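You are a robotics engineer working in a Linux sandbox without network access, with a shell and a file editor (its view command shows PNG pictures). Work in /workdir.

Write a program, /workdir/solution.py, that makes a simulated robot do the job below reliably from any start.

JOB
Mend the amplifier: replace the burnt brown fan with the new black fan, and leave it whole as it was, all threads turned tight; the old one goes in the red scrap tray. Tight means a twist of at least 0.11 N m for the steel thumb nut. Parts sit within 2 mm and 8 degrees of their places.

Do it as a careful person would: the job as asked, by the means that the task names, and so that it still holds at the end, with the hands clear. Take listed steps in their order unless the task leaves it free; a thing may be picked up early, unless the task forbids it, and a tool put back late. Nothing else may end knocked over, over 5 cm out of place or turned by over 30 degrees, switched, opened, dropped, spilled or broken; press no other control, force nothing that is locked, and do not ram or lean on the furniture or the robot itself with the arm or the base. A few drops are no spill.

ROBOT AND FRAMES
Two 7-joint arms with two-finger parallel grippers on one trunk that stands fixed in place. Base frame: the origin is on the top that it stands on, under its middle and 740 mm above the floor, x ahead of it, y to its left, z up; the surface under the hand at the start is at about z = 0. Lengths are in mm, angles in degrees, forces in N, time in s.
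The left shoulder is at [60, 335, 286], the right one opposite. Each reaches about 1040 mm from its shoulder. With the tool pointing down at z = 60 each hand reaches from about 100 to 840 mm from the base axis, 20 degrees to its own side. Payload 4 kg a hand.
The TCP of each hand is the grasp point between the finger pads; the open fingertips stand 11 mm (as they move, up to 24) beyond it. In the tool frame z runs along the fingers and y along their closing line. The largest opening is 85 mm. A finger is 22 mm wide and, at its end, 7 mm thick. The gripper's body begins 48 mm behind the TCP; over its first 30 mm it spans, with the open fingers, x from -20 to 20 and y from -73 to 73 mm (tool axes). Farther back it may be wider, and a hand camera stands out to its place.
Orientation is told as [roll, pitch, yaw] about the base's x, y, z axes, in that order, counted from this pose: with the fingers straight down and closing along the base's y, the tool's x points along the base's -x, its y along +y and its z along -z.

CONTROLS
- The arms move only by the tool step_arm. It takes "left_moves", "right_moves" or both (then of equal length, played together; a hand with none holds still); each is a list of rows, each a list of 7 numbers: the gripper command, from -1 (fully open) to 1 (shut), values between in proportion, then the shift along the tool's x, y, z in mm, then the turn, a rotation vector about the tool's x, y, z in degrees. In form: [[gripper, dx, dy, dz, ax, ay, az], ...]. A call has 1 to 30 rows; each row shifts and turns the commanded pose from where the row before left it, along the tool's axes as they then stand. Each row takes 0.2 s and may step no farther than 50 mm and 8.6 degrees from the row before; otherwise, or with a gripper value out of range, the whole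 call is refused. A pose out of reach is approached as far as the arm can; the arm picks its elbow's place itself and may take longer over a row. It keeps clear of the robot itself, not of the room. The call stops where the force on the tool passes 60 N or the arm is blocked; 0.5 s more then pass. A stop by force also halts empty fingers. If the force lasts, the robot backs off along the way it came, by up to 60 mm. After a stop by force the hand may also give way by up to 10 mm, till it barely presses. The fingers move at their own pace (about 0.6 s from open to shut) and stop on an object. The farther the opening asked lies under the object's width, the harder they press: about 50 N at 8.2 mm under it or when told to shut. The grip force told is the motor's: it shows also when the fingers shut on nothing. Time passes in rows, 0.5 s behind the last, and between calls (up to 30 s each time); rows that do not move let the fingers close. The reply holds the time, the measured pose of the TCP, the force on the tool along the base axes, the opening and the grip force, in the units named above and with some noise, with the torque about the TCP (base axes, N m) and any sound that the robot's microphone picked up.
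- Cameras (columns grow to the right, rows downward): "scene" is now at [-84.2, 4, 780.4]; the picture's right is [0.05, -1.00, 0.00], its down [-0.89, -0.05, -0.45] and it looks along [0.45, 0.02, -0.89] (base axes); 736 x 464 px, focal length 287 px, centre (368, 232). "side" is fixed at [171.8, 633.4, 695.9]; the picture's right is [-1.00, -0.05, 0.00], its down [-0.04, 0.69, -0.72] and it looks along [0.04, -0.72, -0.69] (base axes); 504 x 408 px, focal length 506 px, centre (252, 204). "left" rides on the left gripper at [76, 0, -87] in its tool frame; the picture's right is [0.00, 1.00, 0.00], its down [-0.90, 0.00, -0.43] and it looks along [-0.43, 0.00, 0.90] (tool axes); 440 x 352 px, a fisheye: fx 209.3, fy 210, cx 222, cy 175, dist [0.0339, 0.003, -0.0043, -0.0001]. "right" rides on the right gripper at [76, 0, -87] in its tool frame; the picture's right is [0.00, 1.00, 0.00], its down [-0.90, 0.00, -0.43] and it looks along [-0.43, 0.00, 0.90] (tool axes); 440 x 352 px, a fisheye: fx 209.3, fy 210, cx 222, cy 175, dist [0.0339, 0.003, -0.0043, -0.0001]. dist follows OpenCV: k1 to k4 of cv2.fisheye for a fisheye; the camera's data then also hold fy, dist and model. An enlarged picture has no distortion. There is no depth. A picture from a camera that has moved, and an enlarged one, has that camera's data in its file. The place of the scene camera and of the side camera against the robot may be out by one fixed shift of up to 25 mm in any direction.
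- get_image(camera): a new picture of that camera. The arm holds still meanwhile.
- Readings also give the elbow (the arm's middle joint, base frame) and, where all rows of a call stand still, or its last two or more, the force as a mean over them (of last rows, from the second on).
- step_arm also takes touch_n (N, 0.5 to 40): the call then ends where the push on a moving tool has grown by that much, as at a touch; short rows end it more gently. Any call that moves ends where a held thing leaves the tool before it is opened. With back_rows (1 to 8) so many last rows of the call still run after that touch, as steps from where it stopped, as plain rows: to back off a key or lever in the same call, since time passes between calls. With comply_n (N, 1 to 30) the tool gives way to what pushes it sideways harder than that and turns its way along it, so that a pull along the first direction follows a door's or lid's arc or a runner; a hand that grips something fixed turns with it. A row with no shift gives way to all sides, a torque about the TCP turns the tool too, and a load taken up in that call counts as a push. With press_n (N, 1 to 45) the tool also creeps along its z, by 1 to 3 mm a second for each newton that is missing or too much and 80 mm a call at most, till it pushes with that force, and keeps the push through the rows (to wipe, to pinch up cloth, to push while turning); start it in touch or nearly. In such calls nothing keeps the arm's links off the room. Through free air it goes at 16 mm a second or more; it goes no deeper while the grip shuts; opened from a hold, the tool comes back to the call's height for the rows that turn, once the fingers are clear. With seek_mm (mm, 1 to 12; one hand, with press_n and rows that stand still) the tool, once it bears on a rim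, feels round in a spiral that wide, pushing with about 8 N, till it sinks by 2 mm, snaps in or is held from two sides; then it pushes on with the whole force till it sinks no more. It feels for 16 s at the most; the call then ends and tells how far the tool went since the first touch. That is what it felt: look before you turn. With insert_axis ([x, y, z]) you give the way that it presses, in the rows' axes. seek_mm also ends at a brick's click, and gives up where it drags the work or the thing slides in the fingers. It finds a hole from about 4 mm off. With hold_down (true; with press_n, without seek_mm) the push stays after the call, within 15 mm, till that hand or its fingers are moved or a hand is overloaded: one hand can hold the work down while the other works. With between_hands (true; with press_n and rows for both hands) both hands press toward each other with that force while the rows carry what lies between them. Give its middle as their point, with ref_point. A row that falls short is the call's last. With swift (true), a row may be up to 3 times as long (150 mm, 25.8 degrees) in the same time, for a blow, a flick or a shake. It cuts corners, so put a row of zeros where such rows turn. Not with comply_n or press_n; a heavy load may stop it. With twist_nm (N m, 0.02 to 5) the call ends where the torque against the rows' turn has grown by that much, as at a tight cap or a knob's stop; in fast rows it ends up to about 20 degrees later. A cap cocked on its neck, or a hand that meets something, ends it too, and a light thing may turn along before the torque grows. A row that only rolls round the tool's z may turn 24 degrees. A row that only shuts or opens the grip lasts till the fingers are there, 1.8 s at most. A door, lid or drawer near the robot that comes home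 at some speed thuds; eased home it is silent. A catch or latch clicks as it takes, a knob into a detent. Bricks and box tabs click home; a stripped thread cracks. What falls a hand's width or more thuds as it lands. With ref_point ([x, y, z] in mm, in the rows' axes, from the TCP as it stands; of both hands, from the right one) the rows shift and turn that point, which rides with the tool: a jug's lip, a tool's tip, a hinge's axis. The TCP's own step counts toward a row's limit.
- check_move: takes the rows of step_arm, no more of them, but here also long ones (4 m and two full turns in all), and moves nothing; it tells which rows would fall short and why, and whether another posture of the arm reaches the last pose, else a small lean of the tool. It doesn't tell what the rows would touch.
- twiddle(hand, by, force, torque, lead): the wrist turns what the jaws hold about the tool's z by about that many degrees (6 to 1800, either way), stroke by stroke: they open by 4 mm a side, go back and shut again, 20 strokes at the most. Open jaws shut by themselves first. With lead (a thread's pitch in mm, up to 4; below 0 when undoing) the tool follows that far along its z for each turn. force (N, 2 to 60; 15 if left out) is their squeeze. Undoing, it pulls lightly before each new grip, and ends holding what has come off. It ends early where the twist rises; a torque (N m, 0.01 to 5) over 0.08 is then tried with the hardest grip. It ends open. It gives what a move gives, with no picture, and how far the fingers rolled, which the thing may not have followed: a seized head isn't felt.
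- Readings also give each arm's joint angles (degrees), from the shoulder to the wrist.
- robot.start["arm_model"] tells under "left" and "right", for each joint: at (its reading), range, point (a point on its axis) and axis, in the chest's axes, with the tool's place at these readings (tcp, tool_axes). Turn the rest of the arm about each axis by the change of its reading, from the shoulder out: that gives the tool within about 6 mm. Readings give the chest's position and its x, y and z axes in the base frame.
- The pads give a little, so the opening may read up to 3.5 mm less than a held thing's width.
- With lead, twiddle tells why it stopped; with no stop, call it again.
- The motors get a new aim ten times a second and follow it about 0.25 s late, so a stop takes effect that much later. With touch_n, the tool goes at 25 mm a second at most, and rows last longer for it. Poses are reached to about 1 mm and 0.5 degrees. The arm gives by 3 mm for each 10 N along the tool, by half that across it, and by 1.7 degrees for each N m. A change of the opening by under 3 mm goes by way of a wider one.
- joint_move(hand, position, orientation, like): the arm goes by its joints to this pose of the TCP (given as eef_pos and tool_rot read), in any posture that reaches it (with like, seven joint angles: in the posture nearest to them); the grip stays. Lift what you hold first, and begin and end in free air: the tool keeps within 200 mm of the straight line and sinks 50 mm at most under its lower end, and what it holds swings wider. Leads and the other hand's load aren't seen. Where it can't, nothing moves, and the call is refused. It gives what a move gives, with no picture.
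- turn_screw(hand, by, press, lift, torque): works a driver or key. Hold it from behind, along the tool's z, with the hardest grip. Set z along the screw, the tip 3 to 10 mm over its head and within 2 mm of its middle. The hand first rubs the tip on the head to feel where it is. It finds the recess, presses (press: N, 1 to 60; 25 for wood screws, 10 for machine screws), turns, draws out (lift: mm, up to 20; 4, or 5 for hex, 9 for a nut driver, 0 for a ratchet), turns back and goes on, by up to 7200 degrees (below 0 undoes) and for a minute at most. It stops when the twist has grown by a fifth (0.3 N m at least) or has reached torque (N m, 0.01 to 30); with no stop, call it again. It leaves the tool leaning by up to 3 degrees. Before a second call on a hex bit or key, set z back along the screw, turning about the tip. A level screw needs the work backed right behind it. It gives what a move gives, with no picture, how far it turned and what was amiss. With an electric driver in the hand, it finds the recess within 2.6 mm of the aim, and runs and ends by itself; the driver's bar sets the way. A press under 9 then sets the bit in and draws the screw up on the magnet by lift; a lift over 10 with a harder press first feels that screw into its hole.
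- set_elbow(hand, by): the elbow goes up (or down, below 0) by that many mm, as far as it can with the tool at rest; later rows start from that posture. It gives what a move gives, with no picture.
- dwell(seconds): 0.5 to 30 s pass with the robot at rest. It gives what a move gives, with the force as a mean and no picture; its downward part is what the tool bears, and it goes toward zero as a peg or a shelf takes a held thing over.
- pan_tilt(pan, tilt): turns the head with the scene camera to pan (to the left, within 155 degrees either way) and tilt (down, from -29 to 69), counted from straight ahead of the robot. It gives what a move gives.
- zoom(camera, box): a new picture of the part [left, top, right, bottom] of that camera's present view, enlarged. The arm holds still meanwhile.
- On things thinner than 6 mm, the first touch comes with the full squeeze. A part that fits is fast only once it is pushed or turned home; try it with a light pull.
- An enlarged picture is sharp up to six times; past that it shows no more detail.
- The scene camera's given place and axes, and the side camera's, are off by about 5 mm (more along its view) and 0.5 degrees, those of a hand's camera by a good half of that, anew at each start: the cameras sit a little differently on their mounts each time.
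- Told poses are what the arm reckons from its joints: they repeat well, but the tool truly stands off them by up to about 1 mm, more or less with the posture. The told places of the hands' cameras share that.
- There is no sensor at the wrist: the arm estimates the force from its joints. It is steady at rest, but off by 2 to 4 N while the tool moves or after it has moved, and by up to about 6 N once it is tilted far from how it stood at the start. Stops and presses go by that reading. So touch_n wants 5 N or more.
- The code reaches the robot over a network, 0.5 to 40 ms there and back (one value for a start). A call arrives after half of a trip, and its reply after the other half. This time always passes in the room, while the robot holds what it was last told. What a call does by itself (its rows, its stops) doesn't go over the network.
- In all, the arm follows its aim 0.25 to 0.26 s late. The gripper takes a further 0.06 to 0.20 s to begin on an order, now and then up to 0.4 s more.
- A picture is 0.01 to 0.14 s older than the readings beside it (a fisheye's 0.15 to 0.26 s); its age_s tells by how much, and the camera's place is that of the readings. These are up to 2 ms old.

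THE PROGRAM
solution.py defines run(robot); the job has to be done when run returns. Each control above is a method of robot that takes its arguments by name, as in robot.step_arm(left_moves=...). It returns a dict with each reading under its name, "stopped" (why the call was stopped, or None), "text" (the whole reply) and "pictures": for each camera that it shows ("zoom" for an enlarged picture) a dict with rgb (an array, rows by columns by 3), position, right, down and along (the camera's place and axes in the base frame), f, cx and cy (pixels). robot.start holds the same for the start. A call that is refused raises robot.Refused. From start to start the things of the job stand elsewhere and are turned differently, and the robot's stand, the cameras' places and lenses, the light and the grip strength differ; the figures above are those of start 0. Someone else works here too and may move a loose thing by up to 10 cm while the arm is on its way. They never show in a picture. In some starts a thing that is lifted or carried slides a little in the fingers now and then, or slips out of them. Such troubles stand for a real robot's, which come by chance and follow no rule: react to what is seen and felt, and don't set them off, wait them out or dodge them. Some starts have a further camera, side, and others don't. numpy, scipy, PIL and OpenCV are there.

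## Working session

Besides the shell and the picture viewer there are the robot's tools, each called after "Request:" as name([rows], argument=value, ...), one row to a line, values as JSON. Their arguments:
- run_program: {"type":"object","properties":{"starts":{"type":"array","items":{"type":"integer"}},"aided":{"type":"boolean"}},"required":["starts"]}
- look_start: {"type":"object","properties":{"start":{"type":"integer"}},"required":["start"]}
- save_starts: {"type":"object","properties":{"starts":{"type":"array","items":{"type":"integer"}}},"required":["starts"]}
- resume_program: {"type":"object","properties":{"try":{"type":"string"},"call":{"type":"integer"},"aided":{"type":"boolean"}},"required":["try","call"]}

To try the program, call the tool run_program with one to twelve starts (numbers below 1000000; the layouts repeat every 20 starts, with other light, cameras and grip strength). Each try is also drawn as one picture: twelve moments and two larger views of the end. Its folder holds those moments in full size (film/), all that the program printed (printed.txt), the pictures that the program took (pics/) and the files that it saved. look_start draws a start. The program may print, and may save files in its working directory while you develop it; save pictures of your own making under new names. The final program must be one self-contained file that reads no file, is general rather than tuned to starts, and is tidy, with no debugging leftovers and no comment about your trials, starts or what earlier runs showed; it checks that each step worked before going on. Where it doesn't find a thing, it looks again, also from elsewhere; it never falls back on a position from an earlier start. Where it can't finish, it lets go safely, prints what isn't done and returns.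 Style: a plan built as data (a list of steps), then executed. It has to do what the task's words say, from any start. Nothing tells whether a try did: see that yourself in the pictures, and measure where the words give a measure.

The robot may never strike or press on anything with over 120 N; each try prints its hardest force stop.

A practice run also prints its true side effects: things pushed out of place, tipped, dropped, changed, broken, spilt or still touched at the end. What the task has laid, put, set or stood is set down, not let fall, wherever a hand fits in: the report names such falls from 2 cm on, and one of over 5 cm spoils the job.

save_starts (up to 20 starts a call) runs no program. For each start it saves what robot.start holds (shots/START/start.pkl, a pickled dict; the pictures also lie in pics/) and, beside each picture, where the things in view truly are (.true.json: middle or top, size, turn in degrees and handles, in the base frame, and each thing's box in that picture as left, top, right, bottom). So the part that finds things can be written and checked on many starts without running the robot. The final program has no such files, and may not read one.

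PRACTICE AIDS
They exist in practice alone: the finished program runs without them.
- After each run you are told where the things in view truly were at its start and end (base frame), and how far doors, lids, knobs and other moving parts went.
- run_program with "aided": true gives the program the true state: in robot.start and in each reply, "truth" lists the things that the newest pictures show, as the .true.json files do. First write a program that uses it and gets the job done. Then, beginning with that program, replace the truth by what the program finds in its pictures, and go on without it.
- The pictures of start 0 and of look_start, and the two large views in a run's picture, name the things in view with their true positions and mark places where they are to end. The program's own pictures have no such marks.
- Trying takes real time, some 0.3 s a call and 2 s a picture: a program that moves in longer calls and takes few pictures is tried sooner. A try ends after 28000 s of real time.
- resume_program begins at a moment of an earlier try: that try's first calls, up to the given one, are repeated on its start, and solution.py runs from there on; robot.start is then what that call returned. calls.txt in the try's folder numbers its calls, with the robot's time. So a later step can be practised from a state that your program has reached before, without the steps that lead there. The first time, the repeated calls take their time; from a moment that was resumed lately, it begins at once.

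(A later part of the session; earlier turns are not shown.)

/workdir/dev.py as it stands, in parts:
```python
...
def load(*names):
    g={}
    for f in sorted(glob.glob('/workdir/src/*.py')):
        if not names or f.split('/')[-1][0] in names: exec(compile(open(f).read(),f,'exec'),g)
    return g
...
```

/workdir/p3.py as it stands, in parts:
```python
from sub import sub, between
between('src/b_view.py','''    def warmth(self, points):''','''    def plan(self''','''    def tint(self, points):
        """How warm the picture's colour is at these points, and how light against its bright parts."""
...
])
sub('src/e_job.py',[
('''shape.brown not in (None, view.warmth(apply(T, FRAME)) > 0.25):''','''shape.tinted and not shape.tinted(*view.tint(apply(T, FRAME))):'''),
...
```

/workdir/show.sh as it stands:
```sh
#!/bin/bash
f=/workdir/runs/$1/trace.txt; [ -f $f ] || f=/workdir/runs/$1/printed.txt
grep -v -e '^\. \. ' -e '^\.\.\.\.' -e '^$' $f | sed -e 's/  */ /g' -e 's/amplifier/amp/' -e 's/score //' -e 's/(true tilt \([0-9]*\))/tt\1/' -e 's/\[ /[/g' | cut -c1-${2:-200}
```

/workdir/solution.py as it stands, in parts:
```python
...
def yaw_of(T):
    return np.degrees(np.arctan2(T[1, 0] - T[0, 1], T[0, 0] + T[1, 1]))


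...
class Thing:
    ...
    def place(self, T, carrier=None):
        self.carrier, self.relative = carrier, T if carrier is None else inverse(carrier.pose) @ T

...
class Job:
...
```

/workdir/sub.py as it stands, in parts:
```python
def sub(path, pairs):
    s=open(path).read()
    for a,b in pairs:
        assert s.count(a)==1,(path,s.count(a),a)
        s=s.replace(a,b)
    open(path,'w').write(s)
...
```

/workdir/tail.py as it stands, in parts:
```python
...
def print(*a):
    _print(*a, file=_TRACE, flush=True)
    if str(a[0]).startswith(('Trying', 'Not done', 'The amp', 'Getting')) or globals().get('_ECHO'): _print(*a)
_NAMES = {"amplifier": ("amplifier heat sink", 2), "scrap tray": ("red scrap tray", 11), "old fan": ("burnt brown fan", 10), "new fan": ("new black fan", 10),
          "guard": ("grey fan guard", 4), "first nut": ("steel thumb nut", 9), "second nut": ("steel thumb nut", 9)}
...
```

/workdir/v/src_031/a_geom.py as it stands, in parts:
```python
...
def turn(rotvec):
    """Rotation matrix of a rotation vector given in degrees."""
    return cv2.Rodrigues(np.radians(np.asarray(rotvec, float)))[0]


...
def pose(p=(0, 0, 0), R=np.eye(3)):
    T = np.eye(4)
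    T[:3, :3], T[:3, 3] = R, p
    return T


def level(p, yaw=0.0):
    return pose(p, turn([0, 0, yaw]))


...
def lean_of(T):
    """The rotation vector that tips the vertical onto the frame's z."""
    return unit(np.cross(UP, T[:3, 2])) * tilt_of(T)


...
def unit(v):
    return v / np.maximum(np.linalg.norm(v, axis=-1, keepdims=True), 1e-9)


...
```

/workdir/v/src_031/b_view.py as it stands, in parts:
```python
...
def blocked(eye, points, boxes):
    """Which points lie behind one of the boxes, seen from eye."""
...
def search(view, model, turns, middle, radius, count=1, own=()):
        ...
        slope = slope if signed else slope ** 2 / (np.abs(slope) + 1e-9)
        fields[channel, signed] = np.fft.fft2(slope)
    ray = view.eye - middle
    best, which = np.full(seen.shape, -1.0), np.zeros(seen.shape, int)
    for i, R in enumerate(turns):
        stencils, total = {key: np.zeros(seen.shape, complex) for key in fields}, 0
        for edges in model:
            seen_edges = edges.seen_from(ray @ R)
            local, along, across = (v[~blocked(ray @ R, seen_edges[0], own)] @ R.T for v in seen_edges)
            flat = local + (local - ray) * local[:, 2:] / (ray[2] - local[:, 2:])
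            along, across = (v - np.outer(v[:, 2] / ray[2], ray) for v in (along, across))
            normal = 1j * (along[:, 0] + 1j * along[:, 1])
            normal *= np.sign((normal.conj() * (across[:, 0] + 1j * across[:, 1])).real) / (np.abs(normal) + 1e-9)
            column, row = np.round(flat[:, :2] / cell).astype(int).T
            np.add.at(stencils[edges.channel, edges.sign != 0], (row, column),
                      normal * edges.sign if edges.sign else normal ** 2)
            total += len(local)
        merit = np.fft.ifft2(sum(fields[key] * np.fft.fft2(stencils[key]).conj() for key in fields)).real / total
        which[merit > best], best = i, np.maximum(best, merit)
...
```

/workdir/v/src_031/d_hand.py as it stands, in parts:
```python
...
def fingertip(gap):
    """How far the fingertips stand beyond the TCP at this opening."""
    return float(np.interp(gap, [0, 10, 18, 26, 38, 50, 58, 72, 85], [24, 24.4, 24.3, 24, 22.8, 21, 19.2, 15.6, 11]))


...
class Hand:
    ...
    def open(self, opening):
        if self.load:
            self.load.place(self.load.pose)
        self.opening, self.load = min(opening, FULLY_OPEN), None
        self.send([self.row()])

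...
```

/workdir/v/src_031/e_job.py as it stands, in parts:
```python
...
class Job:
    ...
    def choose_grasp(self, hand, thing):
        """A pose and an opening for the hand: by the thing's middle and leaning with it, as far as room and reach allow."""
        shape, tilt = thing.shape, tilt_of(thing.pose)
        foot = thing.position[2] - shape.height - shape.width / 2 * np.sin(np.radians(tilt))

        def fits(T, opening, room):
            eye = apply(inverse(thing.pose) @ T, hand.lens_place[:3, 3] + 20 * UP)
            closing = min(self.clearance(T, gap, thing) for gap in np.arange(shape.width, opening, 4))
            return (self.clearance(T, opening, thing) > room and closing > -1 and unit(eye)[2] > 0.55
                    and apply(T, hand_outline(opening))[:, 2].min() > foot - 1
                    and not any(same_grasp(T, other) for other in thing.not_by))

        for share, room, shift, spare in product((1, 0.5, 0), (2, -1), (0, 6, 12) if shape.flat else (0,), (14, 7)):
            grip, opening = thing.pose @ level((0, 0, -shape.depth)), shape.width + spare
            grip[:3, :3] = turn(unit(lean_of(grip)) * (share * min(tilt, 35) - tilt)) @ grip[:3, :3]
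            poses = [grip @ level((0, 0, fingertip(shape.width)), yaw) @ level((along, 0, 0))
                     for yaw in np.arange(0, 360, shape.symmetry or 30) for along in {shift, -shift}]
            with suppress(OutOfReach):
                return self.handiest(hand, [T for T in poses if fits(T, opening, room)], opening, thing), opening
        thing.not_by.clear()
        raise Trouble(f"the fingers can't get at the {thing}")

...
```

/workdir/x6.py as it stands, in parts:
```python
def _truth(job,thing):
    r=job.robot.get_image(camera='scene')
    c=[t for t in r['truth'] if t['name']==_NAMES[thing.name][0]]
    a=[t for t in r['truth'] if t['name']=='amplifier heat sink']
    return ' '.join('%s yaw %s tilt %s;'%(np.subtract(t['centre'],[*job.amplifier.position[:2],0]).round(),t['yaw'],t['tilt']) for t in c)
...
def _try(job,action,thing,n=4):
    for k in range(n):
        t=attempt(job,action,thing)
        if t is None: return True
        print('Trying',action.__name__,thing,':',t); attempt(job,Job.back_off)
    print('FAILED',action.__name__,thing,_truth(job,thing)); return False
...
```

```bash
cd /workdir; cat sub.py; head -5 runs/032_start72/calls.txt | cut -c1-160; for s in 72 69 66; do echo "== $s"; grep -n 'scene' runs/032_start$s/calls.txt | cut -c1-90; done; ls shots | tr '\n' ' '
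```

```text
def sub(path, pairs):
    s=open(path).read()
    for a,b in pairs:
        assert s.count(a)==1,(path,s.count(a),a)
        s=s.replace(a,b)
    open(path,'w').write(s)
def between(path,a,b,new):
    s=open(path).read(); i=s.index(a); j=s.index(b,i) if b else len(s)
    open(path,'w').write(s[:i]+new+s[j:])
1 0.1 s get_image
2 5.5 s joint_move
3 8.2 s joint_move
4 8.2 s get_image
5 12.2 s check_move
== 72
== 69
== 66
0 1 10 11 12 13 14 15 16 17 18 19 2 3 4 5 6 7 8 9 
```

```bash
cd /workdir; ./show.sh 032_start66 170 | sed -n '34,100p' | cut -c1-170
```

```text
DROP guard pace 30 at [13. -9.] -> [-17. -66. 25.] yaw 74.0 tilt 36;
 #230 375s guard 0.27 at [343.1 132.43 104.52] yaw -179.0 tilt 29.9 ERR [29.11 78.52 76.06] yaw 17.0 tt36
 #245 398s guard 0.23 at [442.91 105.21 41.33] yaw 130.5 tilt 42.5 ERR [132.67 49.16 13.38] yaw -33.5 tt36
 #254 415s guard 0.15 at [355.5 130.94 27.7 ] yaw 39.5 tilt 58.5 ERR [40.28 75.8 0.61] yaw -34.5 tt36
 #257 422s guard 0.16 at [368.86 167.65 42.55] yaw -34.6 tilt 73.7 ERR [53.24 112.37 16.43] yaw -18.6 tt36
 #260 430s guard 0.26 at [342.23 161.33 32.4 ] yaw -0.5 tilt 8.1 ERR [30.09 107.88 3.44] yaw 15.5 tt36
 #263 437s guard 0.21 at [328.45 168.2 39.28] yaw 3.6 tilt 63.1 ERR [14.61 111.15 12.47] yaw 19.6 tt36
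 #266 445s guard 0.25 at [315.25 162.36 34.82] yaw 0.2 tilt 0.9 ERR [3.26 108.3 5.82] yaw 16.2 tt36
 #269 452s guard 0.22 at [333.65 169.91 39.51] yaw -0.0 tilt 49.8 ERR [22.66 113.03 11.92] yaw 16.0 tt36
 #272 459s guard 0.16 at [303.5 146.25 44.06] yaw -11.3 tilt 59.4 ERR [-7.17 89.07 17.02] yaw 4.7 tt36
 #275 466s guard 0.20 at [303.61 138.8 41.14] yaw 1.3 tilt 62.2 ERR [-4.93 84.09 14.27] yaw 17.3 tt36
 #278 474s guard 0.17 at [302.82 108.78 35.74] yaw 23.3 tilt 11.6 ERR [-8.59 54.24 6.82] yaw 39.3 tt36
 #281 481s guard 0.18 at [303.34 98.03 44.18] yaw -16.4 tilt 31.3 ERR [-6.91 45.15 15.76] yaw -0.4 tt36
 #285 493s guard 0.96 at [311.44 51. 28.69] yaw -16.0 tilt 36.1 ERR [0.09 -0.74 0.46] yaw -0.0 tt36
 #288 494s guard 0.97 at [311.32 51.2 28.75] yaw 163.9 tilt 36.1 ERR [-0.02 -0.53 0.52] yaw -0.1 tt36
 #294 503s guard 0.98 at [311.58 50.72 27.88] yaw 164.1 tilt 35.8 ERR [0.22 -1.03 -0.36] yaw 0.1 tt36
 #302 511s amp 1.00 at [329.52 120.75 45.31] yaw 0.4 tilt 0.2 ERR [0.53 -0.25 0.31] yaw -0.6 tt0
 #303 511s guard HELD 0.88 at [328.37 70.03 116.45] yaw 176.8 tilt 0.7 inhand [1.06 0.25 -13.25] [0.75 0.09] ERR [0.42 0.04 -0.55] yaw -0.2 tt1
 #309 521s guard over -0.15
 #309 521s guard short [-0.58 0.19 -0.15]
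 #314 524s amp 0.95 at [329.3 120.29 45.03] yaw 0.4 tilt 0.7 ERR [0.31 -0.73 0.03] yaw -0.6 tt0
 #315 524s guard 0.97 at [330.11 120.81 73.8 ] yaw -179.6 tilt 0.2 ERR [2.11 -0.2 0.8 ] yaw -0.6 tt0
RECOVERED guard
 #318 526s amp 0.95 at [329.25 120.62 45.39] yaw 0.4 tilt 0.6 ERR [0.26 -0.4 0.39] yaw -0.6 tt0
 #322 529s amp 1.00 at [328.78 121.64 45.98] yaw 0.6 tilt 0.5 ERR [-0.2 0.64 0.98] yaw -0.4 tt0
 #328 536s amp 1.00 at [329.41 120.78 45.03] yaw 0.4 tilt 0.3 ERR [0.41 -0.24 0.03] yaw -0.6 tt0
 #335 548s set_elbow: right hand out of reach, approached as far as the arm can: row 1
DROP guard pace 30 at [-11. 9.] -> [5. 70. 29.] yaw -16.0 tilt 35;
 #351 572s guard 1.00 at [334.83 193.07 31.79] yaw 70.5 tilt 34.8 ERR [0.85 -0.22 -0.49] yaw -3.5 tt35
 #352 572s check_move: right hand would fall short: row 5, 6 (row 5: joint 6 at its end (1 is at the shoulder); short by 10.0 mm and 7.0 degrees; no clear posture reaches
 #353 572s check_move: right hand would fall short: row 5, 6 (row 5: joint 6 at its end (1 is at the shoulder); short by 10.0 mm and 7.0 degrees; no clear posture reaches
 #354 572s check_move: right hand would fall short: row 5, 6 (row 5: joint 6 at its end (1 is at the shoulder); short by 10.0 mm and 7.0 degrees; no clear posture reaches
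 #355 572s check_move: right hand would fall short: row 5, 6 (row 5: joint 6 at its end (1 is at the shoulder); short by 10.0 mm and 7.0 degrees; no clear posture reaches
 #356 572s check_move: right hand would fall short: row 5, 6 (row 5: joint 6 at its end (1 is at the shoulder); short by 12.0 mm and 8.0 degrees; no clear posture reaches
 #357 572s check_move: right hand would fall short: row 5, 6 (row 5: joint 6 at its end (1 is at the shoulder); short by 8.0 mm and 7.0 degrees; no clear posture reaches 
 #358 572s check_move: right hand would fall short: row 5, 6 (row 5: joint 6 at its end (1 is at the shoulder); short by 12.0 mm and 7.0 degrees; no clear posture reaches
 #359 572s check_move: right hand would fall short: row 5, 6 (row 5: joint 6 at its end (1 is at the shoulder); short by 8.0 mm and 6.0 degrees; no clear posture reaches 
 #360 572s check_move: right hand would fall short: row 5, 6 (row 5: joint 6 at its end (1 is at the shoulder); short by 8.0 mm and 7.0 degrees; no clear posture reaches 
 #361 572s check_move: right hand would fall short: row 5, 6 (row 5: joint 6 at its end (1 is at the shoulder); short by 12.0 mm and 8.0 degrees; no clear posture reaches
 #362 572s check_move: right hand would fall short: row 5, 6 (row 5: joint 6 at its end (1 is at the shoulder); short by 8.0 mm and 6.0 degrees; no clear posture reaches 
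 #363 572s check_move: right hand would fall short: row 5, 6 (row 5: joint 6 at its end (1 is at the shoulder); short by 12.0 mm and 7.0 degrees; no clear posture reaches
 #364 572s check_move: right hand would fall short: row 5, 6 (row 5: joint 6 at its end (1 is at the shoulder); short by 7.0 mm and 6.0 degrees; no clear posture reaches 
 #365 572s check_move: right hand would fall short: row 5, 6 (row 5: joint 6, 7 at its end (1 is at the shoulder); short by 6.0 mm and 5.0 degrees; no clear posture reach
 #366 572s check_move: right hand would fall short: row 5, 6 (row 5: joint 6 at its end (1 is at the shoulder); short by 7.0 mm and 6.0 degrees; no clear posture reaches 
 #367 572s check_move: right hand would fall short: row 5, 6 (row 5: joint 6, 7 at its end (1 is at the shoulder); short by 6.0 mm and 5.0 degrees; no clear posture reach
 #368 572s check_move: right hand would fall short: row 5, 6 (row 5: joint 6 at its end (1 is at the shoulder); short by 10.0 mm and 7.0 degrees; no clear posture reaches
 #369 572s check_move: right hand would fall short: row 5, 6 (row 5: joint 6 at its end (1 is at the shoulder); short by 10.0 mm and 7.0 degrees; no clear posture reaches
 #370 572s check_move: right hand would fall short: row 5, 6 (row 5: joint 6 at its end (1 is at the shoulder); short by 10.0 mm and 7.0 degrees; no clear posture reaches
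 #371 572s check_move: right hand would fall short: row 5, 6 (row 5: joint 6 at its end (1 is at the shoulder); short by 10.0 mm and 7.0 degrees; no clear posture reaches
 #372 572s check_move: right hand would fall short: row 5, 6 (row 5: joint 6 at its end (1 is at the shoulder); short by 12.0 mm and 8.0 degrees; no clear posture reaches
 #373 572s check_move: right hand would fall short: row 5, 6 (row 5: joint 6 at its end (1 is at the shoulder); short by 8.0 mm and 7.0 degrees; no clear posture reaches 
 #374 572s check_move: right hand would fall short: row 5, 6 (row 5: joint 6 at its end (1 is at the shoulder); short by 12.0 mm and 7.0 degrees; no clear posture reaches
 #375 572s check_move: right hand would fall short: row 5, 6 (row 5: joint 6 at its end (1 is at the shoulder); short by 8.0 mm and 6.0 degrees; no clear posture reaches 
 #376 572s check_move: right hand would fall short: row 5, 6 (row 5: joint 6 at its end (1 is at the shoulder); short by 8.0 mm and 7.0 degrees; no clear posture reaches 
 #377 572s check_move: right hand would fall short: row 5, 6 (row 5: joint 6 at its end (1 is at the shoulder); short by 12.0 mm and 8.0 degrees; no clear posture reaches
 #378 572s check_move: right hand would fall short: row 5, 6 (row 5: joint 6 at its end (1 is at the shoulder); short by 8.0 mm and 6.0 degrees; no clear posture reaches 
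 #379 572s check_move: right hand would fall short: row 5, 6 (row 5: joint 6 at its end (1 is at the shoulder); short by 12.0 mm and 7.0 degrees; no clear posture reaches
 #380 572s check_move: right hand would fall short: row 5, 6 (row 5: joint 6 at its end (1 is at the shoulder); short by 7.0 mm and 6.0 degrees; no clear posture reaches 
 #381 572s check_move: right hand would fall short: row 5, 6 (row 5: joint 6, 7 at its end (1 is at the shoulder); short by 6.0 mm and 5.0 degrees; no clear posture reach
 #382 572s check_move: right hand would fall short: row 5, 6 (row 5: joint 6 at its end (1 is at the shoulder); short by 7.0 mm and 6.0 degrees; no clear posture reaches 
 #383 572s check_move: right hand would fall short: row 5, 6 (row 5: joint 6, 7 at its end (1 is at the shoulder); short by 6.0 mm and 5.0 degrees; no clear posture reach
Trying fit_on guard : the fingers can't get at the guard
 #385 577s set_elbow: right hand out of reach, approached as far as the arm can: row 1
 #388 578s guard 1.00 at [334.72 192.87 31.84] yaw 70.4 tilt 35.2 ERR [0.72 -0.44 -0.43] yaw -3.6 tt35
 #389 578s check_move: right hand would fall short: row 5, 6 (row 5: joint 6 at its end (1 is at the shoulder); short by 1.0 mm and 8.0 degrees; no clear posture reaches 
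 #390 578s check_move: right hand would fall short: row 5, 6 (row 5: joint 6 at its end (1 is at the shoulder); short by 1.0 mm and 8.0 degrees; no clear posture reaches 
 #391 578s check_move: right hand would fall short: row 5, 6 (row 5: joint 6 at its end (1 is at the shoulder); short by 3.0 mm and 9.0 degrees; no clear posture reaches 
```

```bash
cd /workdir; cat > /tmp/p.py <<'E'
from sub import *
sub('src/b_view.py',[('''            local, along, across = (v[~blocked(ray @ R, seen_edges[0], own)] @ R.T for v in seen_edges)
            flat = local + (local - ray) * local[:, 2:] / (ray[2] - local[:, 2:])
''','''            local, along, across = (v[~blocked(ray @ R, seen_edges[0], own)] @ R.T for v in seen_edges)
            flat = np.clip(local + (local - ray) * local[:, 2:] / (ray[2] - local[:, 2:]), -extent, extent)
''')])
sub('src/e_job.py',[('''        for share, room, shift, spare in product((1, 0.5, 0), (2, -1), (0, 6, 12) if shape.flat else (0,), (14, 7)):
            grip, opening = thing.pose @ level((0, 0, -shape.depth)), shape.width + spare
            grip[:3, :3] = turn(unit(lean_of(grip)) * (share * min(tilt, 35) - tilt)) @ grip[:3, :3]
            poses = [grip @ level((0, 0, fingertip(shape.width)), yaw) @ level((along, 0, 0))
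                     for yaw in np.arange(0, 360, shape.symmetry or 30) for along in {shift, -shift}]
            with suppress(OutOfReach):
''','''        shifts = (0, 6, 12, 18) if shape.flat else (0,)
        for share, room, shift, spare in product((1, 0.5, 0), (2, -1), shifts, (14, 7)):
            upright, opening = turn(unit(lean_of(thing.pose)) * (share * min(tilt, 35) - tilt)), shape.width + spare
            tips = [thing.pose @ level((0, 0, -shape.depth), yaw) @ level((along, 0, 0))
                    for yaw in np.arange(0, 360, shape.symmetry or 30) for along in {shift, -shift}]
            poses = [pose(T[:3, 3], upright @ T[:3, :3]) @ level((0, 0, fingertip(shape.width))) for T in tips]
            with suppress(OutOfReach):
''')])
E
PYTHONPATH=. python3 /tmp/p.py
for s in 72 69 66; do echo "== $s"; awk '/set_elbow/{e=$1} /get_image/{ if (e && $1-e<12) print e, $0; e=0}' runs/032_start$s/calls.txt | tr '\n' ';'; echo; ./show.sh 032_start$s 100 | grep -A1 DROP | grep -v '^--' | cut -c1-70 | paste - - | tail -4; done; python3 - <<'E'
import pickle
s=pickle.load(open('/workdir/shots/12/start.pkl','rb')); print(s.keys()); print(s['arm_model']['right']['point'][1], s['chest position'])
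E
```

```text
== 72
165 168 293.2 s get_image;215 218 346.3 s get_image;268 271 402.3 s get_image;322 326 464.6 s get_image;381 384 528.2 s get_image;463 467 617.3 s get_image;517 520 673.3 s get_image;567 574 734.2 s get_image;621 624 789.4 s get_image;672 675 843.3 s get_image;
DROP guard pace 1 at [9. 3.] -> [18. 13. 69.] yaw -76.0 tilt 0;	 #473 625s guard 0.95 at [345.13 31.11 72.61] yaw 13.5 tilt 0.1 ERR [-
DROP guard pace 1 at [16. 5.] -> [105. 46. 11.] yaw 30.0 tilt 180;	 #526 680s guard 1.00 at [433.01 64.81 15.15] yaw -60.7 tilt 0.2 ERR [
DROP guard pace 1 at [1. -3.] -> [-0. -2. 76.] yaw -25.0 tilt 163;	 #630 797s guard 0.99 at [326.72 16.6 79.89] yaw -25.4 tilt 16.9 ERR [
DROP guard pace 12 at [13. 9.] -> [42. 41. 39.] yaw 94.0 tilt 123;	 #684 857s guard 0.64 at [371.85 60.85 40.14] yaw 77.4 tilt 57.3 ERR [
== 69
164 167 300.7 s get_image;217 221 360.1 s get_image;273 276 415.0 s get_image;329 332 472.7 s get_image;381 385 531.7 s get_image;
DROP guard pace 1 at [4. 19.] -> [16. 18. 69.] yaw 34.0 tilt 0;	 #227 367s guard 0.99 at [344.13 -62.18 72.89] yaw 124.4 tilt 0.2 ERR 
DROP guard pace 1 at [-4. -5.] -> [-2. -4. 69.] yaw 53.0 tilt 0;	 #282 422s guard 0.98 at [324.62 -83.93 73.19] yaw 142.8 tilt 0.3 ERR 
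DROP guard pace 1 at [8. -13.] -> [2. -17. 77.] yaw 173.0 tilt 20;	 #338 480s guard 0.95 at [327.98 -96.3 81.15] yaw -96.5 tilt 19.9 ERR 
DROP guard pace 30 at [10. 8.] -> [46. 48. 32.] yaw 102.0 tilt 90;	 #398 552s check_move: right hand would fall short: row 5, 6 (row 5: j
== 66
164 168 304.3 s get_image;220 224 368.0 s get_image;335 339 552.5 s get_image;567 571 667.2 s get_image;
DROP guard pace 12 at [8. -9.] -> [10. -7. 78.] yaw 56.0 tilt 23;	 #174 311s guard 1.00 at [340.08 113.89 81.63] yaw 145.4 tilt 22.5 ERR
DROP guard pace 30 at [13. -9.] -> [-17. -66. 25.] yaw 74.0 tilt 36;	 #230 375s guard 0.27 at [343.1 132.43 104.52] yaw -179.0 tilt 29.9 ER
DROP guard pace 30 at [-11. 9.] -> [5. 70. 29.] yaw -16.0 tilt 35;	 #351 572s guard 1.00 at [334.83 193.07 31.79] yaw 70.5 tilt 34.8 ERR 
DROP guard pace 30 at [-10. -13.] -> [-53. 41. 29.] yaw -94.0 tilt 50;	 #577 674s guard 0.29 at [345.01 130.52 110.56] yaw 0.6 tilt 43.4 ERR 
dict_keys(['stopped', 'text', 'time', 'left_eef_pos', 'left_tool_rot', 'left_wrist_force', 'left_wrist_torque', 'left_finger_gap', 'left_grasp_force', 'left_joint angles', 'left_elbow', 'right_eef_pos', 'right_tool_rot', 'right_wrist_force', 'right_wrist_torque', 'right_finger_gap', 'right_grasp_force', 'right_joint angles', 'right_elbow', 'chest position', 'chest axes', 'head pan, tilt', 'pictures', 'arm_model'])
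[59.3, -335.3, 0.0] [0.1, 0.1, 285.7]
```

Request:
save_starts(starts=[72,69,66])

```text
shots/72: start.pkl, pics/000_scene.true.json, pics/000_right.true.json, pics/000_left.true.json, pics/000_side.true.json
shots/69: start.pkl, pics/000_scene.true.json, pics/000_right.true.json, pics/000_left.true.json, pics/000_side.true.json
shots/66: start.pkl, pics/000_scene.true.json, pics/000_right.true.json, pics/000_left.true.json, pics/000_side.true.json
```

```bash
cd /workdir; cat > mk_resume.py <<'E'
"""usage: mk_resume.py TRY CALL [TRY CALL ...]: solution.py that rebuilds the job's state at those moments and recovers the guard."""
import sys, pickle, base64, zlib, glob, json, numpy as np
states=[]
for tr,call in zip(sys.argv[1::2],sys.argv[2::2]):
    call=int(call); n=tr.split('start')[1]
    start=pickle.load(open(f'shots/{n}/start.pkl','rb'))
    start['pictures']={k:{**v,'rgb':np.zeros_like(v['rgb'])} for k,v in start['pictures'].items()}
    L=[e for e in pickle.load(open(f'runs/{tr}/log.pkl','rb')) if e['call']<=call and e['T'] is not None]
    poses={e['name']:e['T'] for e in L if e['held'] is None and e['score']>0.7}
    t=[l.split() for l in open(f'runs/{tr}/calls.txt') if l.split()[0]==str(call)][0]
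    true={x['name']:x for x in json.load(open(f'shots/{n}/pics/000_scene.true.json'))} if 0 else None
    states.append(dict(time=float(t[1]),start=start,mount=L[-1]['mount'],poses=poses))
blob=base64.b85encode(zlib.compress(pickle.dumps(states))).decode()
code=''.join(open(f).read() for f in sorted(glob.glob('src/*.py'))+['tail.py','x6.py'])+f'''
import base64 as _b, zlib as _z
def _exp2(robot):
    now=robot.start
    st=min(_pk.loads(_z.decompress(_b.b85decode({blob!r}))),key=lambda s:abs(s['time']-now['time']))
    robot.start=st['start']; job=Job(robot); robot.start=now
    for h in job.hands: h.reading=now
    hand=job.hand=job.hands[0]; hand.mount=st['mount']; hand.opening=hand.gap
    job.ground,job.ground_felt=7.0,True
    A=st['poses']['amplifier']; job.amplifier.place(level([*A[:2,3],45],yaw_of(A)))
    for nut in job.nuts: nut.place(st['poses'][nut.name])
    for t in robot.get_image(camera='scene')['truth']:
        for thing in (job.tray,job.new_fan):
            if t['name']==_NAMES[thing.name][0] and 'centre' in t: thing.place(level(np.add(t['centre'],(0,0,_NAMES[thing.name][1])),t['yaw']))
    job.guard.place(level([*A[:2,3],job.cruise-12],yaw_of(A)))
    print('Trying from',_truth(job,job.guard))
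    if _try(job,Job.fit_on,job.guard,6): print('The amp: recovered',_truth(job,job.guard))
_run=_exp2
'''
open('solution.py','w').write(code)
E
python3 mk_resume.py 032_start72 675 032_start69 385 032_start66 339 032_start66 571 032_start66 224; python3 -m py_compile solution.py; ls -la solution.py
```

```text
-rw-r--r-- 1 agent agent 113526 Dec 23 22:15 solution.py
```

Request:
resume_program(try="032_start69", call=385, aided=true)

```text
start 69: the program ran to its end; ended at 864 s after 164 calls; force stops 0; side effects: none; picture: runs/034_start69/film.png
truly, at the start (base frame, mm): new black fan middle [222.0, 6.0, 16.0], turned -169.0 degrees; grey fan guard middle [329.0, -80.0, 69.0], turned -90.0 degrees; steel thumb nut middle [309.0, -60.0, 82.0], turned -90.0 degrees; steel thumb nut middle [349.0, -100.0, 82.0], turned -90.0 degrees; burnt brown fan middle [329.0, -80.0, 55.0], turned -90.0 degrees; red scrap tray top [319.0, -295.0, 15.0], turned -90.0 degrees; red trackball ball middle [532.0, 277.0, 24.0], turned -14.0 degrees; small white dish middle [532.0, 277.0, 10.0], turned -14.0 degrees; beige work board middle [336.0, -18.0, 6.0], turned -90.0 degrees; amplifier heat sink middle [329.0, -80.0, 43.0], turned -90.0 degrees; grey t-shirt middle [614.0, -549.0, 54.0], its own corners (two of the hem, then the upper outer ends) [[697.0, -587.0, 2.0], [672.0, -570.0, 2.0], [703.0, -500.0, 26.0], [692.0, -507.0, 1.0]], the middle of its top edge [584.0, -539.0, 88.0], 10% lying open; folded teal t-shirt middle [330.0, -553.0, 29.0], turned -179.0 degrees; red scrap tray middle [319.0, -295.0, 22.0], turned -90.0 degrees; folded teal t-shirt middle [334.0, -559.0, 9.0], turned 179.0 degrees
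truly, at the end (base frame, mm): new black fan middle [221.0, 6.0, 16.0], turned -170.0 degrees; grey fan guard middle [328.0, -80.0, 69.0], turned 91.0 degrees; steel thumb nut middle [292.0, -197.0, 16.0], turned 81.0 degrees; steel thumb nut middle [329.0, 41.0, 16.0], turned 83.0 degrees; burnt brown fan middle [328.0, -80.0, 55.0], turned -89.0 degrees; red scrap tray top [320.0, -295.0, 15.0], turned -90.0 degrees; amplifier heat sink middle [328.0, -81.0, 43.0], turned -89.0 degrees; beige work board middle [337.0, -17.0, 6.0], turned -90.0 degrees; red scrap tray middle [320.0, -295.0, 22.0], turned -90.0 degrees; teal t-shirt middle [329.0, 418.0, 44.0], its own corners (two of the hem, then the upper outer ends) [[235.0, 410.0, 3.0], [339.0, 436.0, 2.0], [248.0, 292.0, 12.0], [260.0, 477.0, 1.0]], the middle of its top edge [438.0, 386.0, 4.0], 12% lying open; red trackball ball middle [532.0, 277.0, 24.0], turned -14.0 degrees; small white dish middle [532.0, 277.0, 10.0], turned -14.0 degrees
Trying from [46. 48. 32.] yaw 102.0 tilt 90;
Trying fit_on guard : the guard wasn't found
Trying fit_on guard : the guard had shifted in the fingers
The amp: recovered [ 1.  1. 69.] yaw 91.0 tilt 0;
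```

```bash
cd /workdir; ls runs | tail -3; tail -12 solution.py | cut -c1-140; ./show.sh 034_start69 140 | grep -v check_move | tail -22
```

```text
032_start69
032_start72
034_start69
    for h in job.hands: h.reading=now
    hand=job.hand=job.hands[0]; hand.mount=st['mount']; hand.opening=hand.gap
    job.ground,job.ground_felt=7.0,True
    A=st['poses']['amplifier']; job.amplifier.place(level([*A[:2,3],45],yaw_of(A)))
    for nut in job.nuts: nut.place(st['poses'][nut.name])
    for t in robot.get_image(camera='scene')['truth']:
        for thing in (job.tray,job.new_fan):
            if t['name']==_NAMES[thing.name][0] and 'centre' in t: thing.place(level(np.add(t['centre'],(0,0,_NAMES[thing.name][1])),t['yaw'
    job.guard.place(level([*A[:2,3],job.cruise-12],yaw_of(A)))
    print('Trying from',_truth(job,job.guard))
    if _try(job,Job.fit_on,job.guard,6): print('The amp: recovered',_truth(job,job.guard))
_run=_exp2
 #72 707s guard 0.18 at [367.83 -126.85 42.31] yaw 42.1 tilt 91.0 ERR [-8.86 -93.3 10.38] yaw 30.1 tt90
Trying fit_on guard : the guard wasn't found
 #74 718s set_elbow: right hand out of reach, approached as far as the arm can: row 1
 #98 770s guard 0.24 at [373.77 -30.88 31.7 ] yaw -38.9 tilt 46.0 ERR [-1.99 0.33 -3.08] yaw 39.1 tt90
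 #101 779s guard 0.95 at [376.62 -30.75 32.41] yaw 12.1 tilt 90.0 ERR [-0.29 0.41 0.41] yaw 0.1 tt90
 #104 786s guard 0.94 at [376.41 -30.57 32.11] yaw 12.1 tilt 90.1 ERR [-0.51 0.6 0.12] yaw 0.1 tt90
 #109 791s guard 0.80 at [376.84 -31. 32. ] yaw 12.1 tilt 90.2 ERR [-0.08 0.17 0.01] yaw 0.1 tt90
 #116 807s amp 1.00 at [326.87 -80.45 45.09] yaw 1.5 tilt 0.1 ERR [-1.13 0.55 0.09] yaw 0.5 tt0
 #117 807s guard HELD 0.68 at [283.27 -79.63 113.1 ] yaw 5.5 tilt 55.8 inhand [-6.38 -0.16 -16.67] [-0.4 -55.58] ERR [-0.02 0.07 -0.15] yaw 
 #118 807s guard HELD 0.69 at [283.27 -79.61 113.11] yaw 5.5 tilt 55.8 inhand [-6.37 -0.18 -16.67] [-0.42 -55.58] ERR [-0.03 0.09 -0.14] yaw
Trying fit_on guard : the guard had shifted in the fingers
 #133 828s set_elbow: right hand out of reach, approached as far as the arm can: row 1
 #136 831s guard 0.99 at [503.66 -172.68 7.73] yaw 44.2 tilt 0.3 ERR [-0.34 0.34 -0.27] yaw 0.2 tt0
 #141 837s guard 0.97 at [504.06 -173.51 7.94] yaw 44.2 tilt 0.2 ERR [0.05 -0.51 -0.06] yaw 0.2 tt0
 #151 850s amp 0.99 at [327.58 -80.42 45.13] yaw 1.3 tilt 0.2 ERR [-0.42 0.59 0.13] yaw 0.3 tt0
 #152 850s guard HELD 0.88 at [276.74 -81.02 117.21] yaw 8.0 tilt 0.2 inhand [0.68 -0.04 -13.29] [0.07 -0.33] ERR [-0.28 -0.02 0.21] yaw 0.0
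 #157 859s guard over 0.31
 #157 859s guard short [-0.08 0.1 0.31]
 #162 862s amp 1.00 at [327.01 -80.62 45.14] yaw 1.5 tilt 0.2 ERR [-0.99 0.39 0.14] yaw 0.5 tt0
 #163 862s guard 0.95 at [327.84 -79.92 73.11] yaw 1.3 tilt 0.2 ERR [-0.17 0.09 0.11] yaw 0.3 tt0
The amp: recovered [1. 1. 69.] yaw 91.0 tilt 0;
cpu 218
```

Request:
resume_program(try="032_start66", call=339, aided=true)

```text
start 66: the program ran to its end; ended at 619 s after 112 calls; force stops 0; side effects: none; picture: runs/035_start66/film.png
truly, at the start (base frame, mm): new black fan middle [446.0, 98.0, 16.0], turned 41.0 degrees; grey fan guard middle [329.0, 120.0, 69.0], turned -90.0 degrees; steel thumb nut middle [309.0, 140.0, 82.0], turned -90.0 degrees; steel thumb nut middle [349.0, 100.0, 82.0], turned -90.0 degrees; burnt brown fan middle [329.0, 120.0, 55.0], turned -90.0 degrees; red scrap tray top [319.0, -94.0, 14.0], turned -90.0 degrees; red scrap tray middle [319.0, -94.0, 21.0], turned -90.0 degrees; amplifier heat sink middle [329.0, 120.0, 43.0], turned -90.0 degrees; red trackball ball middle [599.0, 478.0, 24.0], turned 8.0 degrees; folded teal t-shirt middle [330.0, -353.0, 29.0], turned -179.0 degrees; teal t-shirt middle [329.0, 618.0, 44.0], its own corners (two of the hem, then the upper outer ends) [[235.0, 610.0, 3.0], [339.0, 636.0, 2.0], [248.0, 492.0, 12.0], [260.0, 677.0, 1.0]], the middle of its top edge [438.0, 586.0, 4.0], 12% lying open; beige work board middle [332.0, 161.0, 6.0], turned -93.0 degrees; folded teal t-shirt middle [334.0, -359.0, 9.0], turned 179.0 degrees; small white dish middle [599.0, 478.0, 10.0], turned 8.0 degrees
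truly, at the end (base frame, mm): new black fan middle [447.0, 99.0, 16.0], turned 41.0 degrees; grey fan guard middle [329.0, 121.0, 69.0], turned 1.0 degrees; steel thumb nut middle [268.0, 226.0, 16.0], turned 86.0 degrees; steel thumb nut middle [259.0, 24.0, 16.0], turned 87.0 degrees; burnt brown fan middle [329.0, 121.0, 55.0], turned -89.0 degrees; red scrap tray top [319.0, -94.0, 14.0], turned -90.0 degrees; amplifier heat sink middle [329.0, 121.0, 43.0], turned -89.0 degrees; beige work board middle [333.0, 162.0, 6.0], turned -93.0 degrees; red scrap tray middle [319.0, -93.0, 21.0], turned -90.0 degrees; teal t-shirt middle [329.0, 618.0, 44.0], its own corners (two of the hem, then the upper outer ends) [[235.0, 610.0, 3.0], [339.0, 636.0, 2.0], [248.0, 492.0, 12.0], [260.0, 677.0, 1.0]], the middle of its top edge [438.0, 586.0, 4.0], 12% lying open; red trackball ball middle [599.0, 478.0, 24.0], turned 8.0 degrees; small white dish middle [599.0, 478.0, 10.0], turned 8.0 degrees
Trying from [ 5. 70. 29.] yaw -16.0 tilt 35;
Trying fit_on guard : the guard had shifted in the fingers
The amp: recovered [-1.  1. 69.] yaw 1.0 tilt 0;
```

Request:
resume_program(try="032_start66", call=571, aided=true)

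```text
start 66: the program ran to its end; ended at 801 s after 102 calls; force stops 0; side effects: none; picture: runs/036_start66/film.png
truly, at the start (base frame, mm): new black fan middle [446.0, 98.0, 16.0], turned 41.0 degrees; grey fan guard middle [329.0, 120.0, 69.0], turned -90.0 degrees; steel thumb nut middle [309.0, 140.0, 82.0], turned -90.0 degrees; steel thumb nut middle [349.0, 100.0, 82.0], turned -90.0 degrees; burnt brown fan middle [329.0, 120.0, 55.0], turned -90.0 degrees; red scrap tray top [319.0, -94.0, 14.0], turned -90.0 degrees; red scrap tray middle [319.0, -94.0, 21.0], turned -90.0 degrees; amplifier heat sink middle [329.0, 120.0, 43.0], turned -90.0 degrees; red trackball ball middle [599.0, 478.0, 24.0], turned 8.0 degrees; folded teal t-shirt middle [330.0, -353.0, 29.0], turned -179.0 degrees; teal t-shirt middle [329.0, 618.0, 44.0], its own corners (two of the hem, then the upper outer ends) [[235.0, 610.0, 3.0], [339.0, 636.0, 2.0], [248.0, 492.0, 12.0], [260.0, 677.0, 1.0]], the middle of its top edge [438.0, 586.0, 4.0], 12% lying open; beige work board middle [332.0, 161.0, 6.0], turned -93.0 degrees; folded teal t-shirt middle [334.0, -359.0, 9.0], turned 179.0 degrees; small white dish middle [599.0, 478.0, 10.0], turned 8.0 degrees
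truly, at the end (base frame, mm): new black fan middle [447.0, 99.0, 16.0], turned 41.0 degrees; grey fan guard middle [329.0, 121.0, 69.0], turned -89.0 degrees; steel thumb nut middle [268.0, 226.0, 16.0], turned 86.0 degrees; steel thumb nut middle [259.0, 24.0, 16.0], turned 87.0 degrees; burnt brown fan middle [329.0, 121.0, 55.0], turned -89.0 degrees; red scrap tray top [319.0, -94.0, 14.0], turned -90.0 degrees; amplifier heat sink middle [329.0, 121.0, 43.0], turned -89.0 degrees; beige work board middle [333.0, 162.0, 6.0], turned -93.0 degrees; red scrap tray middle [319.0, -93.0, 21.0], turned -90.0 degrees; teal t-shirt middle [329.0, 618.0, 44.0], its own corners (two of the hem, then the upper outer ends) [[235.0, 610.0, 3.0], [339.0, 636.0, 2.0], [248.0, 492.0, 12.0], [260.0, 677.0, 1.0]], the middle of its top edge [438.0, 586.0, 4.0], 12% lying open; red trackball ball middle [599.0, 478.0, 24.0], turned 8.0 degrees; small white dish middle [599.0, 478.0, 10.0], turned 8.0 degrees
Trying from [-53.  41.  29.] yaw -94.0 tilt 50;
Trying fit_on guard : the guard had shifted in the fingers
The amp: recovered [-1.  1. 69.] yaw -89.0 tilt 0;
```

Request:
resume_program(try="032_start72", call=675, aided=true)

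```text
start 72: the program ran to its end; ended at 917 s after 67 calls; force stops 0; side effects: none; picture: runs/037_start72/film.png
truly, at the start (base frame, mm): new black fan middle [401.0, 193.0, 17.0], turned 103.0 degrees; grey fan guard middle [329.0, 20.0, 69.0], turned -90.0 degrees; steel thumb nut middle [309.0, 40.0, 82.0], turned -90.0 degrees; steel thumb nut middle [349.0, 0.0, 82.0], turned -90.0 degrees; burnt brown fan middle [329.0, 20.0, 55.0], turned -90.0 degrees; red scrap tray top [319.0, -195.0, 14.0], turned -90.0 degrees; red scrap tray middle [319.0, -194.0, 21.0], turned -90.0 degrees; amplifier heat sink middle [329.0, 20.0, 43.0], turned -90.0 degrees; beige work board middle [351.0, 72.0, 6.0], turned -87.0 degrees; red trackball ball middle [541.0, 349.0, 24.0], turned 24.0 degrees; small white dish middle [541.0, 349.0, 10.0], turned 24.0 degrees; folded teal t-shirt middle [330.0, -453.0, 29.0], turned -179.0 degrees; grey t-shirt middle [614.0, -449.0, 54.0], its own corners (two of the hem, then the upper outer ends) [[697.0, -487.0, 2.0], [672.0, -470.0, 2.0], [703.0, -400.0, 26.0], [692.0, -407.0, 1.0]], the middle of its top edge [584.0, -439.0, 88.0], 10% lying open; folded teal t-shirt middle [334.0, -459.0, 9.0], turned 179.0 degrees
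truly, at the end (base frame, mm): new black fan middle [402.0, 194.0, 17.0], turned 103.0 degrees; grey fan guard middle [328.0, 20.0, 69.0], turned 90.0 degrees; steel thumb nut middle [198.0, 37.0, 9.0], turned 73.0 degrees; steel thumb nut middle [329.0, 141.0, 16.0], turned 84.0 degrees; burnt brown fan middle [328.0, 19.0, 55.0], turned -89.0 degrees; red scrap tray top [320.0, -194.0, 14.0], turned -90.0 degrees; amplifier heat sink middle [328.0, 19.0, 43.0], turned -89.0 degrees; beige work board middle [352.0, 72.0, 6.0], turned -87.0 degrees; red scrap tray middle [320.0, -193.0, 21.0], turned -90.0 degrees; teal t-shirt middle [329.0, 518.0, 44.0], its own corners (two of the hem, then the upper outer ends) [[235.0, 510.0, 3.0], [339.0, 536.0, 2.0], [248.0, 392.0, 12.0], [260.0, 577.0, 1.0]], the middle of its top edge [438.0, 486.0, 4.0], 12% lying open; red trackball ball middle [541.0, 349.0, 24.0], turned 24.0 degrees; small white dish middle [541.0, 349.0, 10.0], turned 24.0 degrees
Trying from [41. 41. 39.] yaw 94.0 tilt 123;
Trying fit_on guard : the guard had shifted in the fingers
The amp: recovered [ 0.  1. 69.] yaw 90.0 tilt 180;
```

```bash
cd /workdir; python3 - <<'E'
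import pickle, numpy as np, cv2
L=pickle.load(open('runs/032_start72/log.pkl','rb'))
c=[e for e in L if e['name']=='guard' and e['T'] is not None and e['truth'] and e['score']>0.8]
for e in c: print(e['call'], e['held'] is not None, e['truth']['tilt'], round(e['score'],2), end=' | ')
def pick(flip,held): return [e for e in c if (e['truth']['tilt']>170 if flip else e['truth']['tilt']<8) and (e['held'] is not None)==held]
rows=[]
for flip in (False,True):
    es=[pick(flip,True)[0],pick(flip,False)[-1],pick(flip,False)[-3]]
    rows.append(np.hstack([cv2.resize(np.asarray(e['pic']['rgb'],np.uint8),(440,440)) for e in es]))
cv2.imwrite('/tmp/flip.png',np.vstack(rows)[...,::-1])
E
```

```text
9 False 0 1.0 | 12 False 0 0.97 | 15 False 0 1.0 | 18 False 0 1.0 | 174 False 0 0.98 | 179 False 0 1.0 | 188 True 0 0.89 | 198 False 0 0.98 | 224 False 171 0.99 | 229 False 171 0.99 | 237 True 177 0.89 | 249 False 180 0.98 | 277 False 180 0.97 | 282 False 180 0.99 | 292 True 180 0.91 | 304 False 180 0.96 | 332 False 11 0.96 | 338 False 11 0.97 | 349 True 1 0.91 | 361 False 0 0.99 | 390 False 0 0.96 | 395 False 0 0.99 | 406 True 1 0.9 | 407 True 1 0.92 | 422 False 0 1.0 | 427 False 0 0.98 | 436 True 1 0.89 | 446 False 0 0.98 | 473 False 0 0.95 | 478 False 0 0.99 | 488 True 1 0.9 | 500 False 0 0.98 | 526 False 180 1.0 | 531 False 180 0.96 | 540 True 179 0.9 | 541 True 179 0.9 | 577 False 180 0.99 | 582 False 180 0.99 | 590 True 180 0.92 | 602 False 180 0.99 | 630 False 163 0.99 | 635 False 163 0.97 | 643 True 179 0.89 | 653 False 180 0.96 | 705 False 123 0.98 | 708 False 123 0.98 | 
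```

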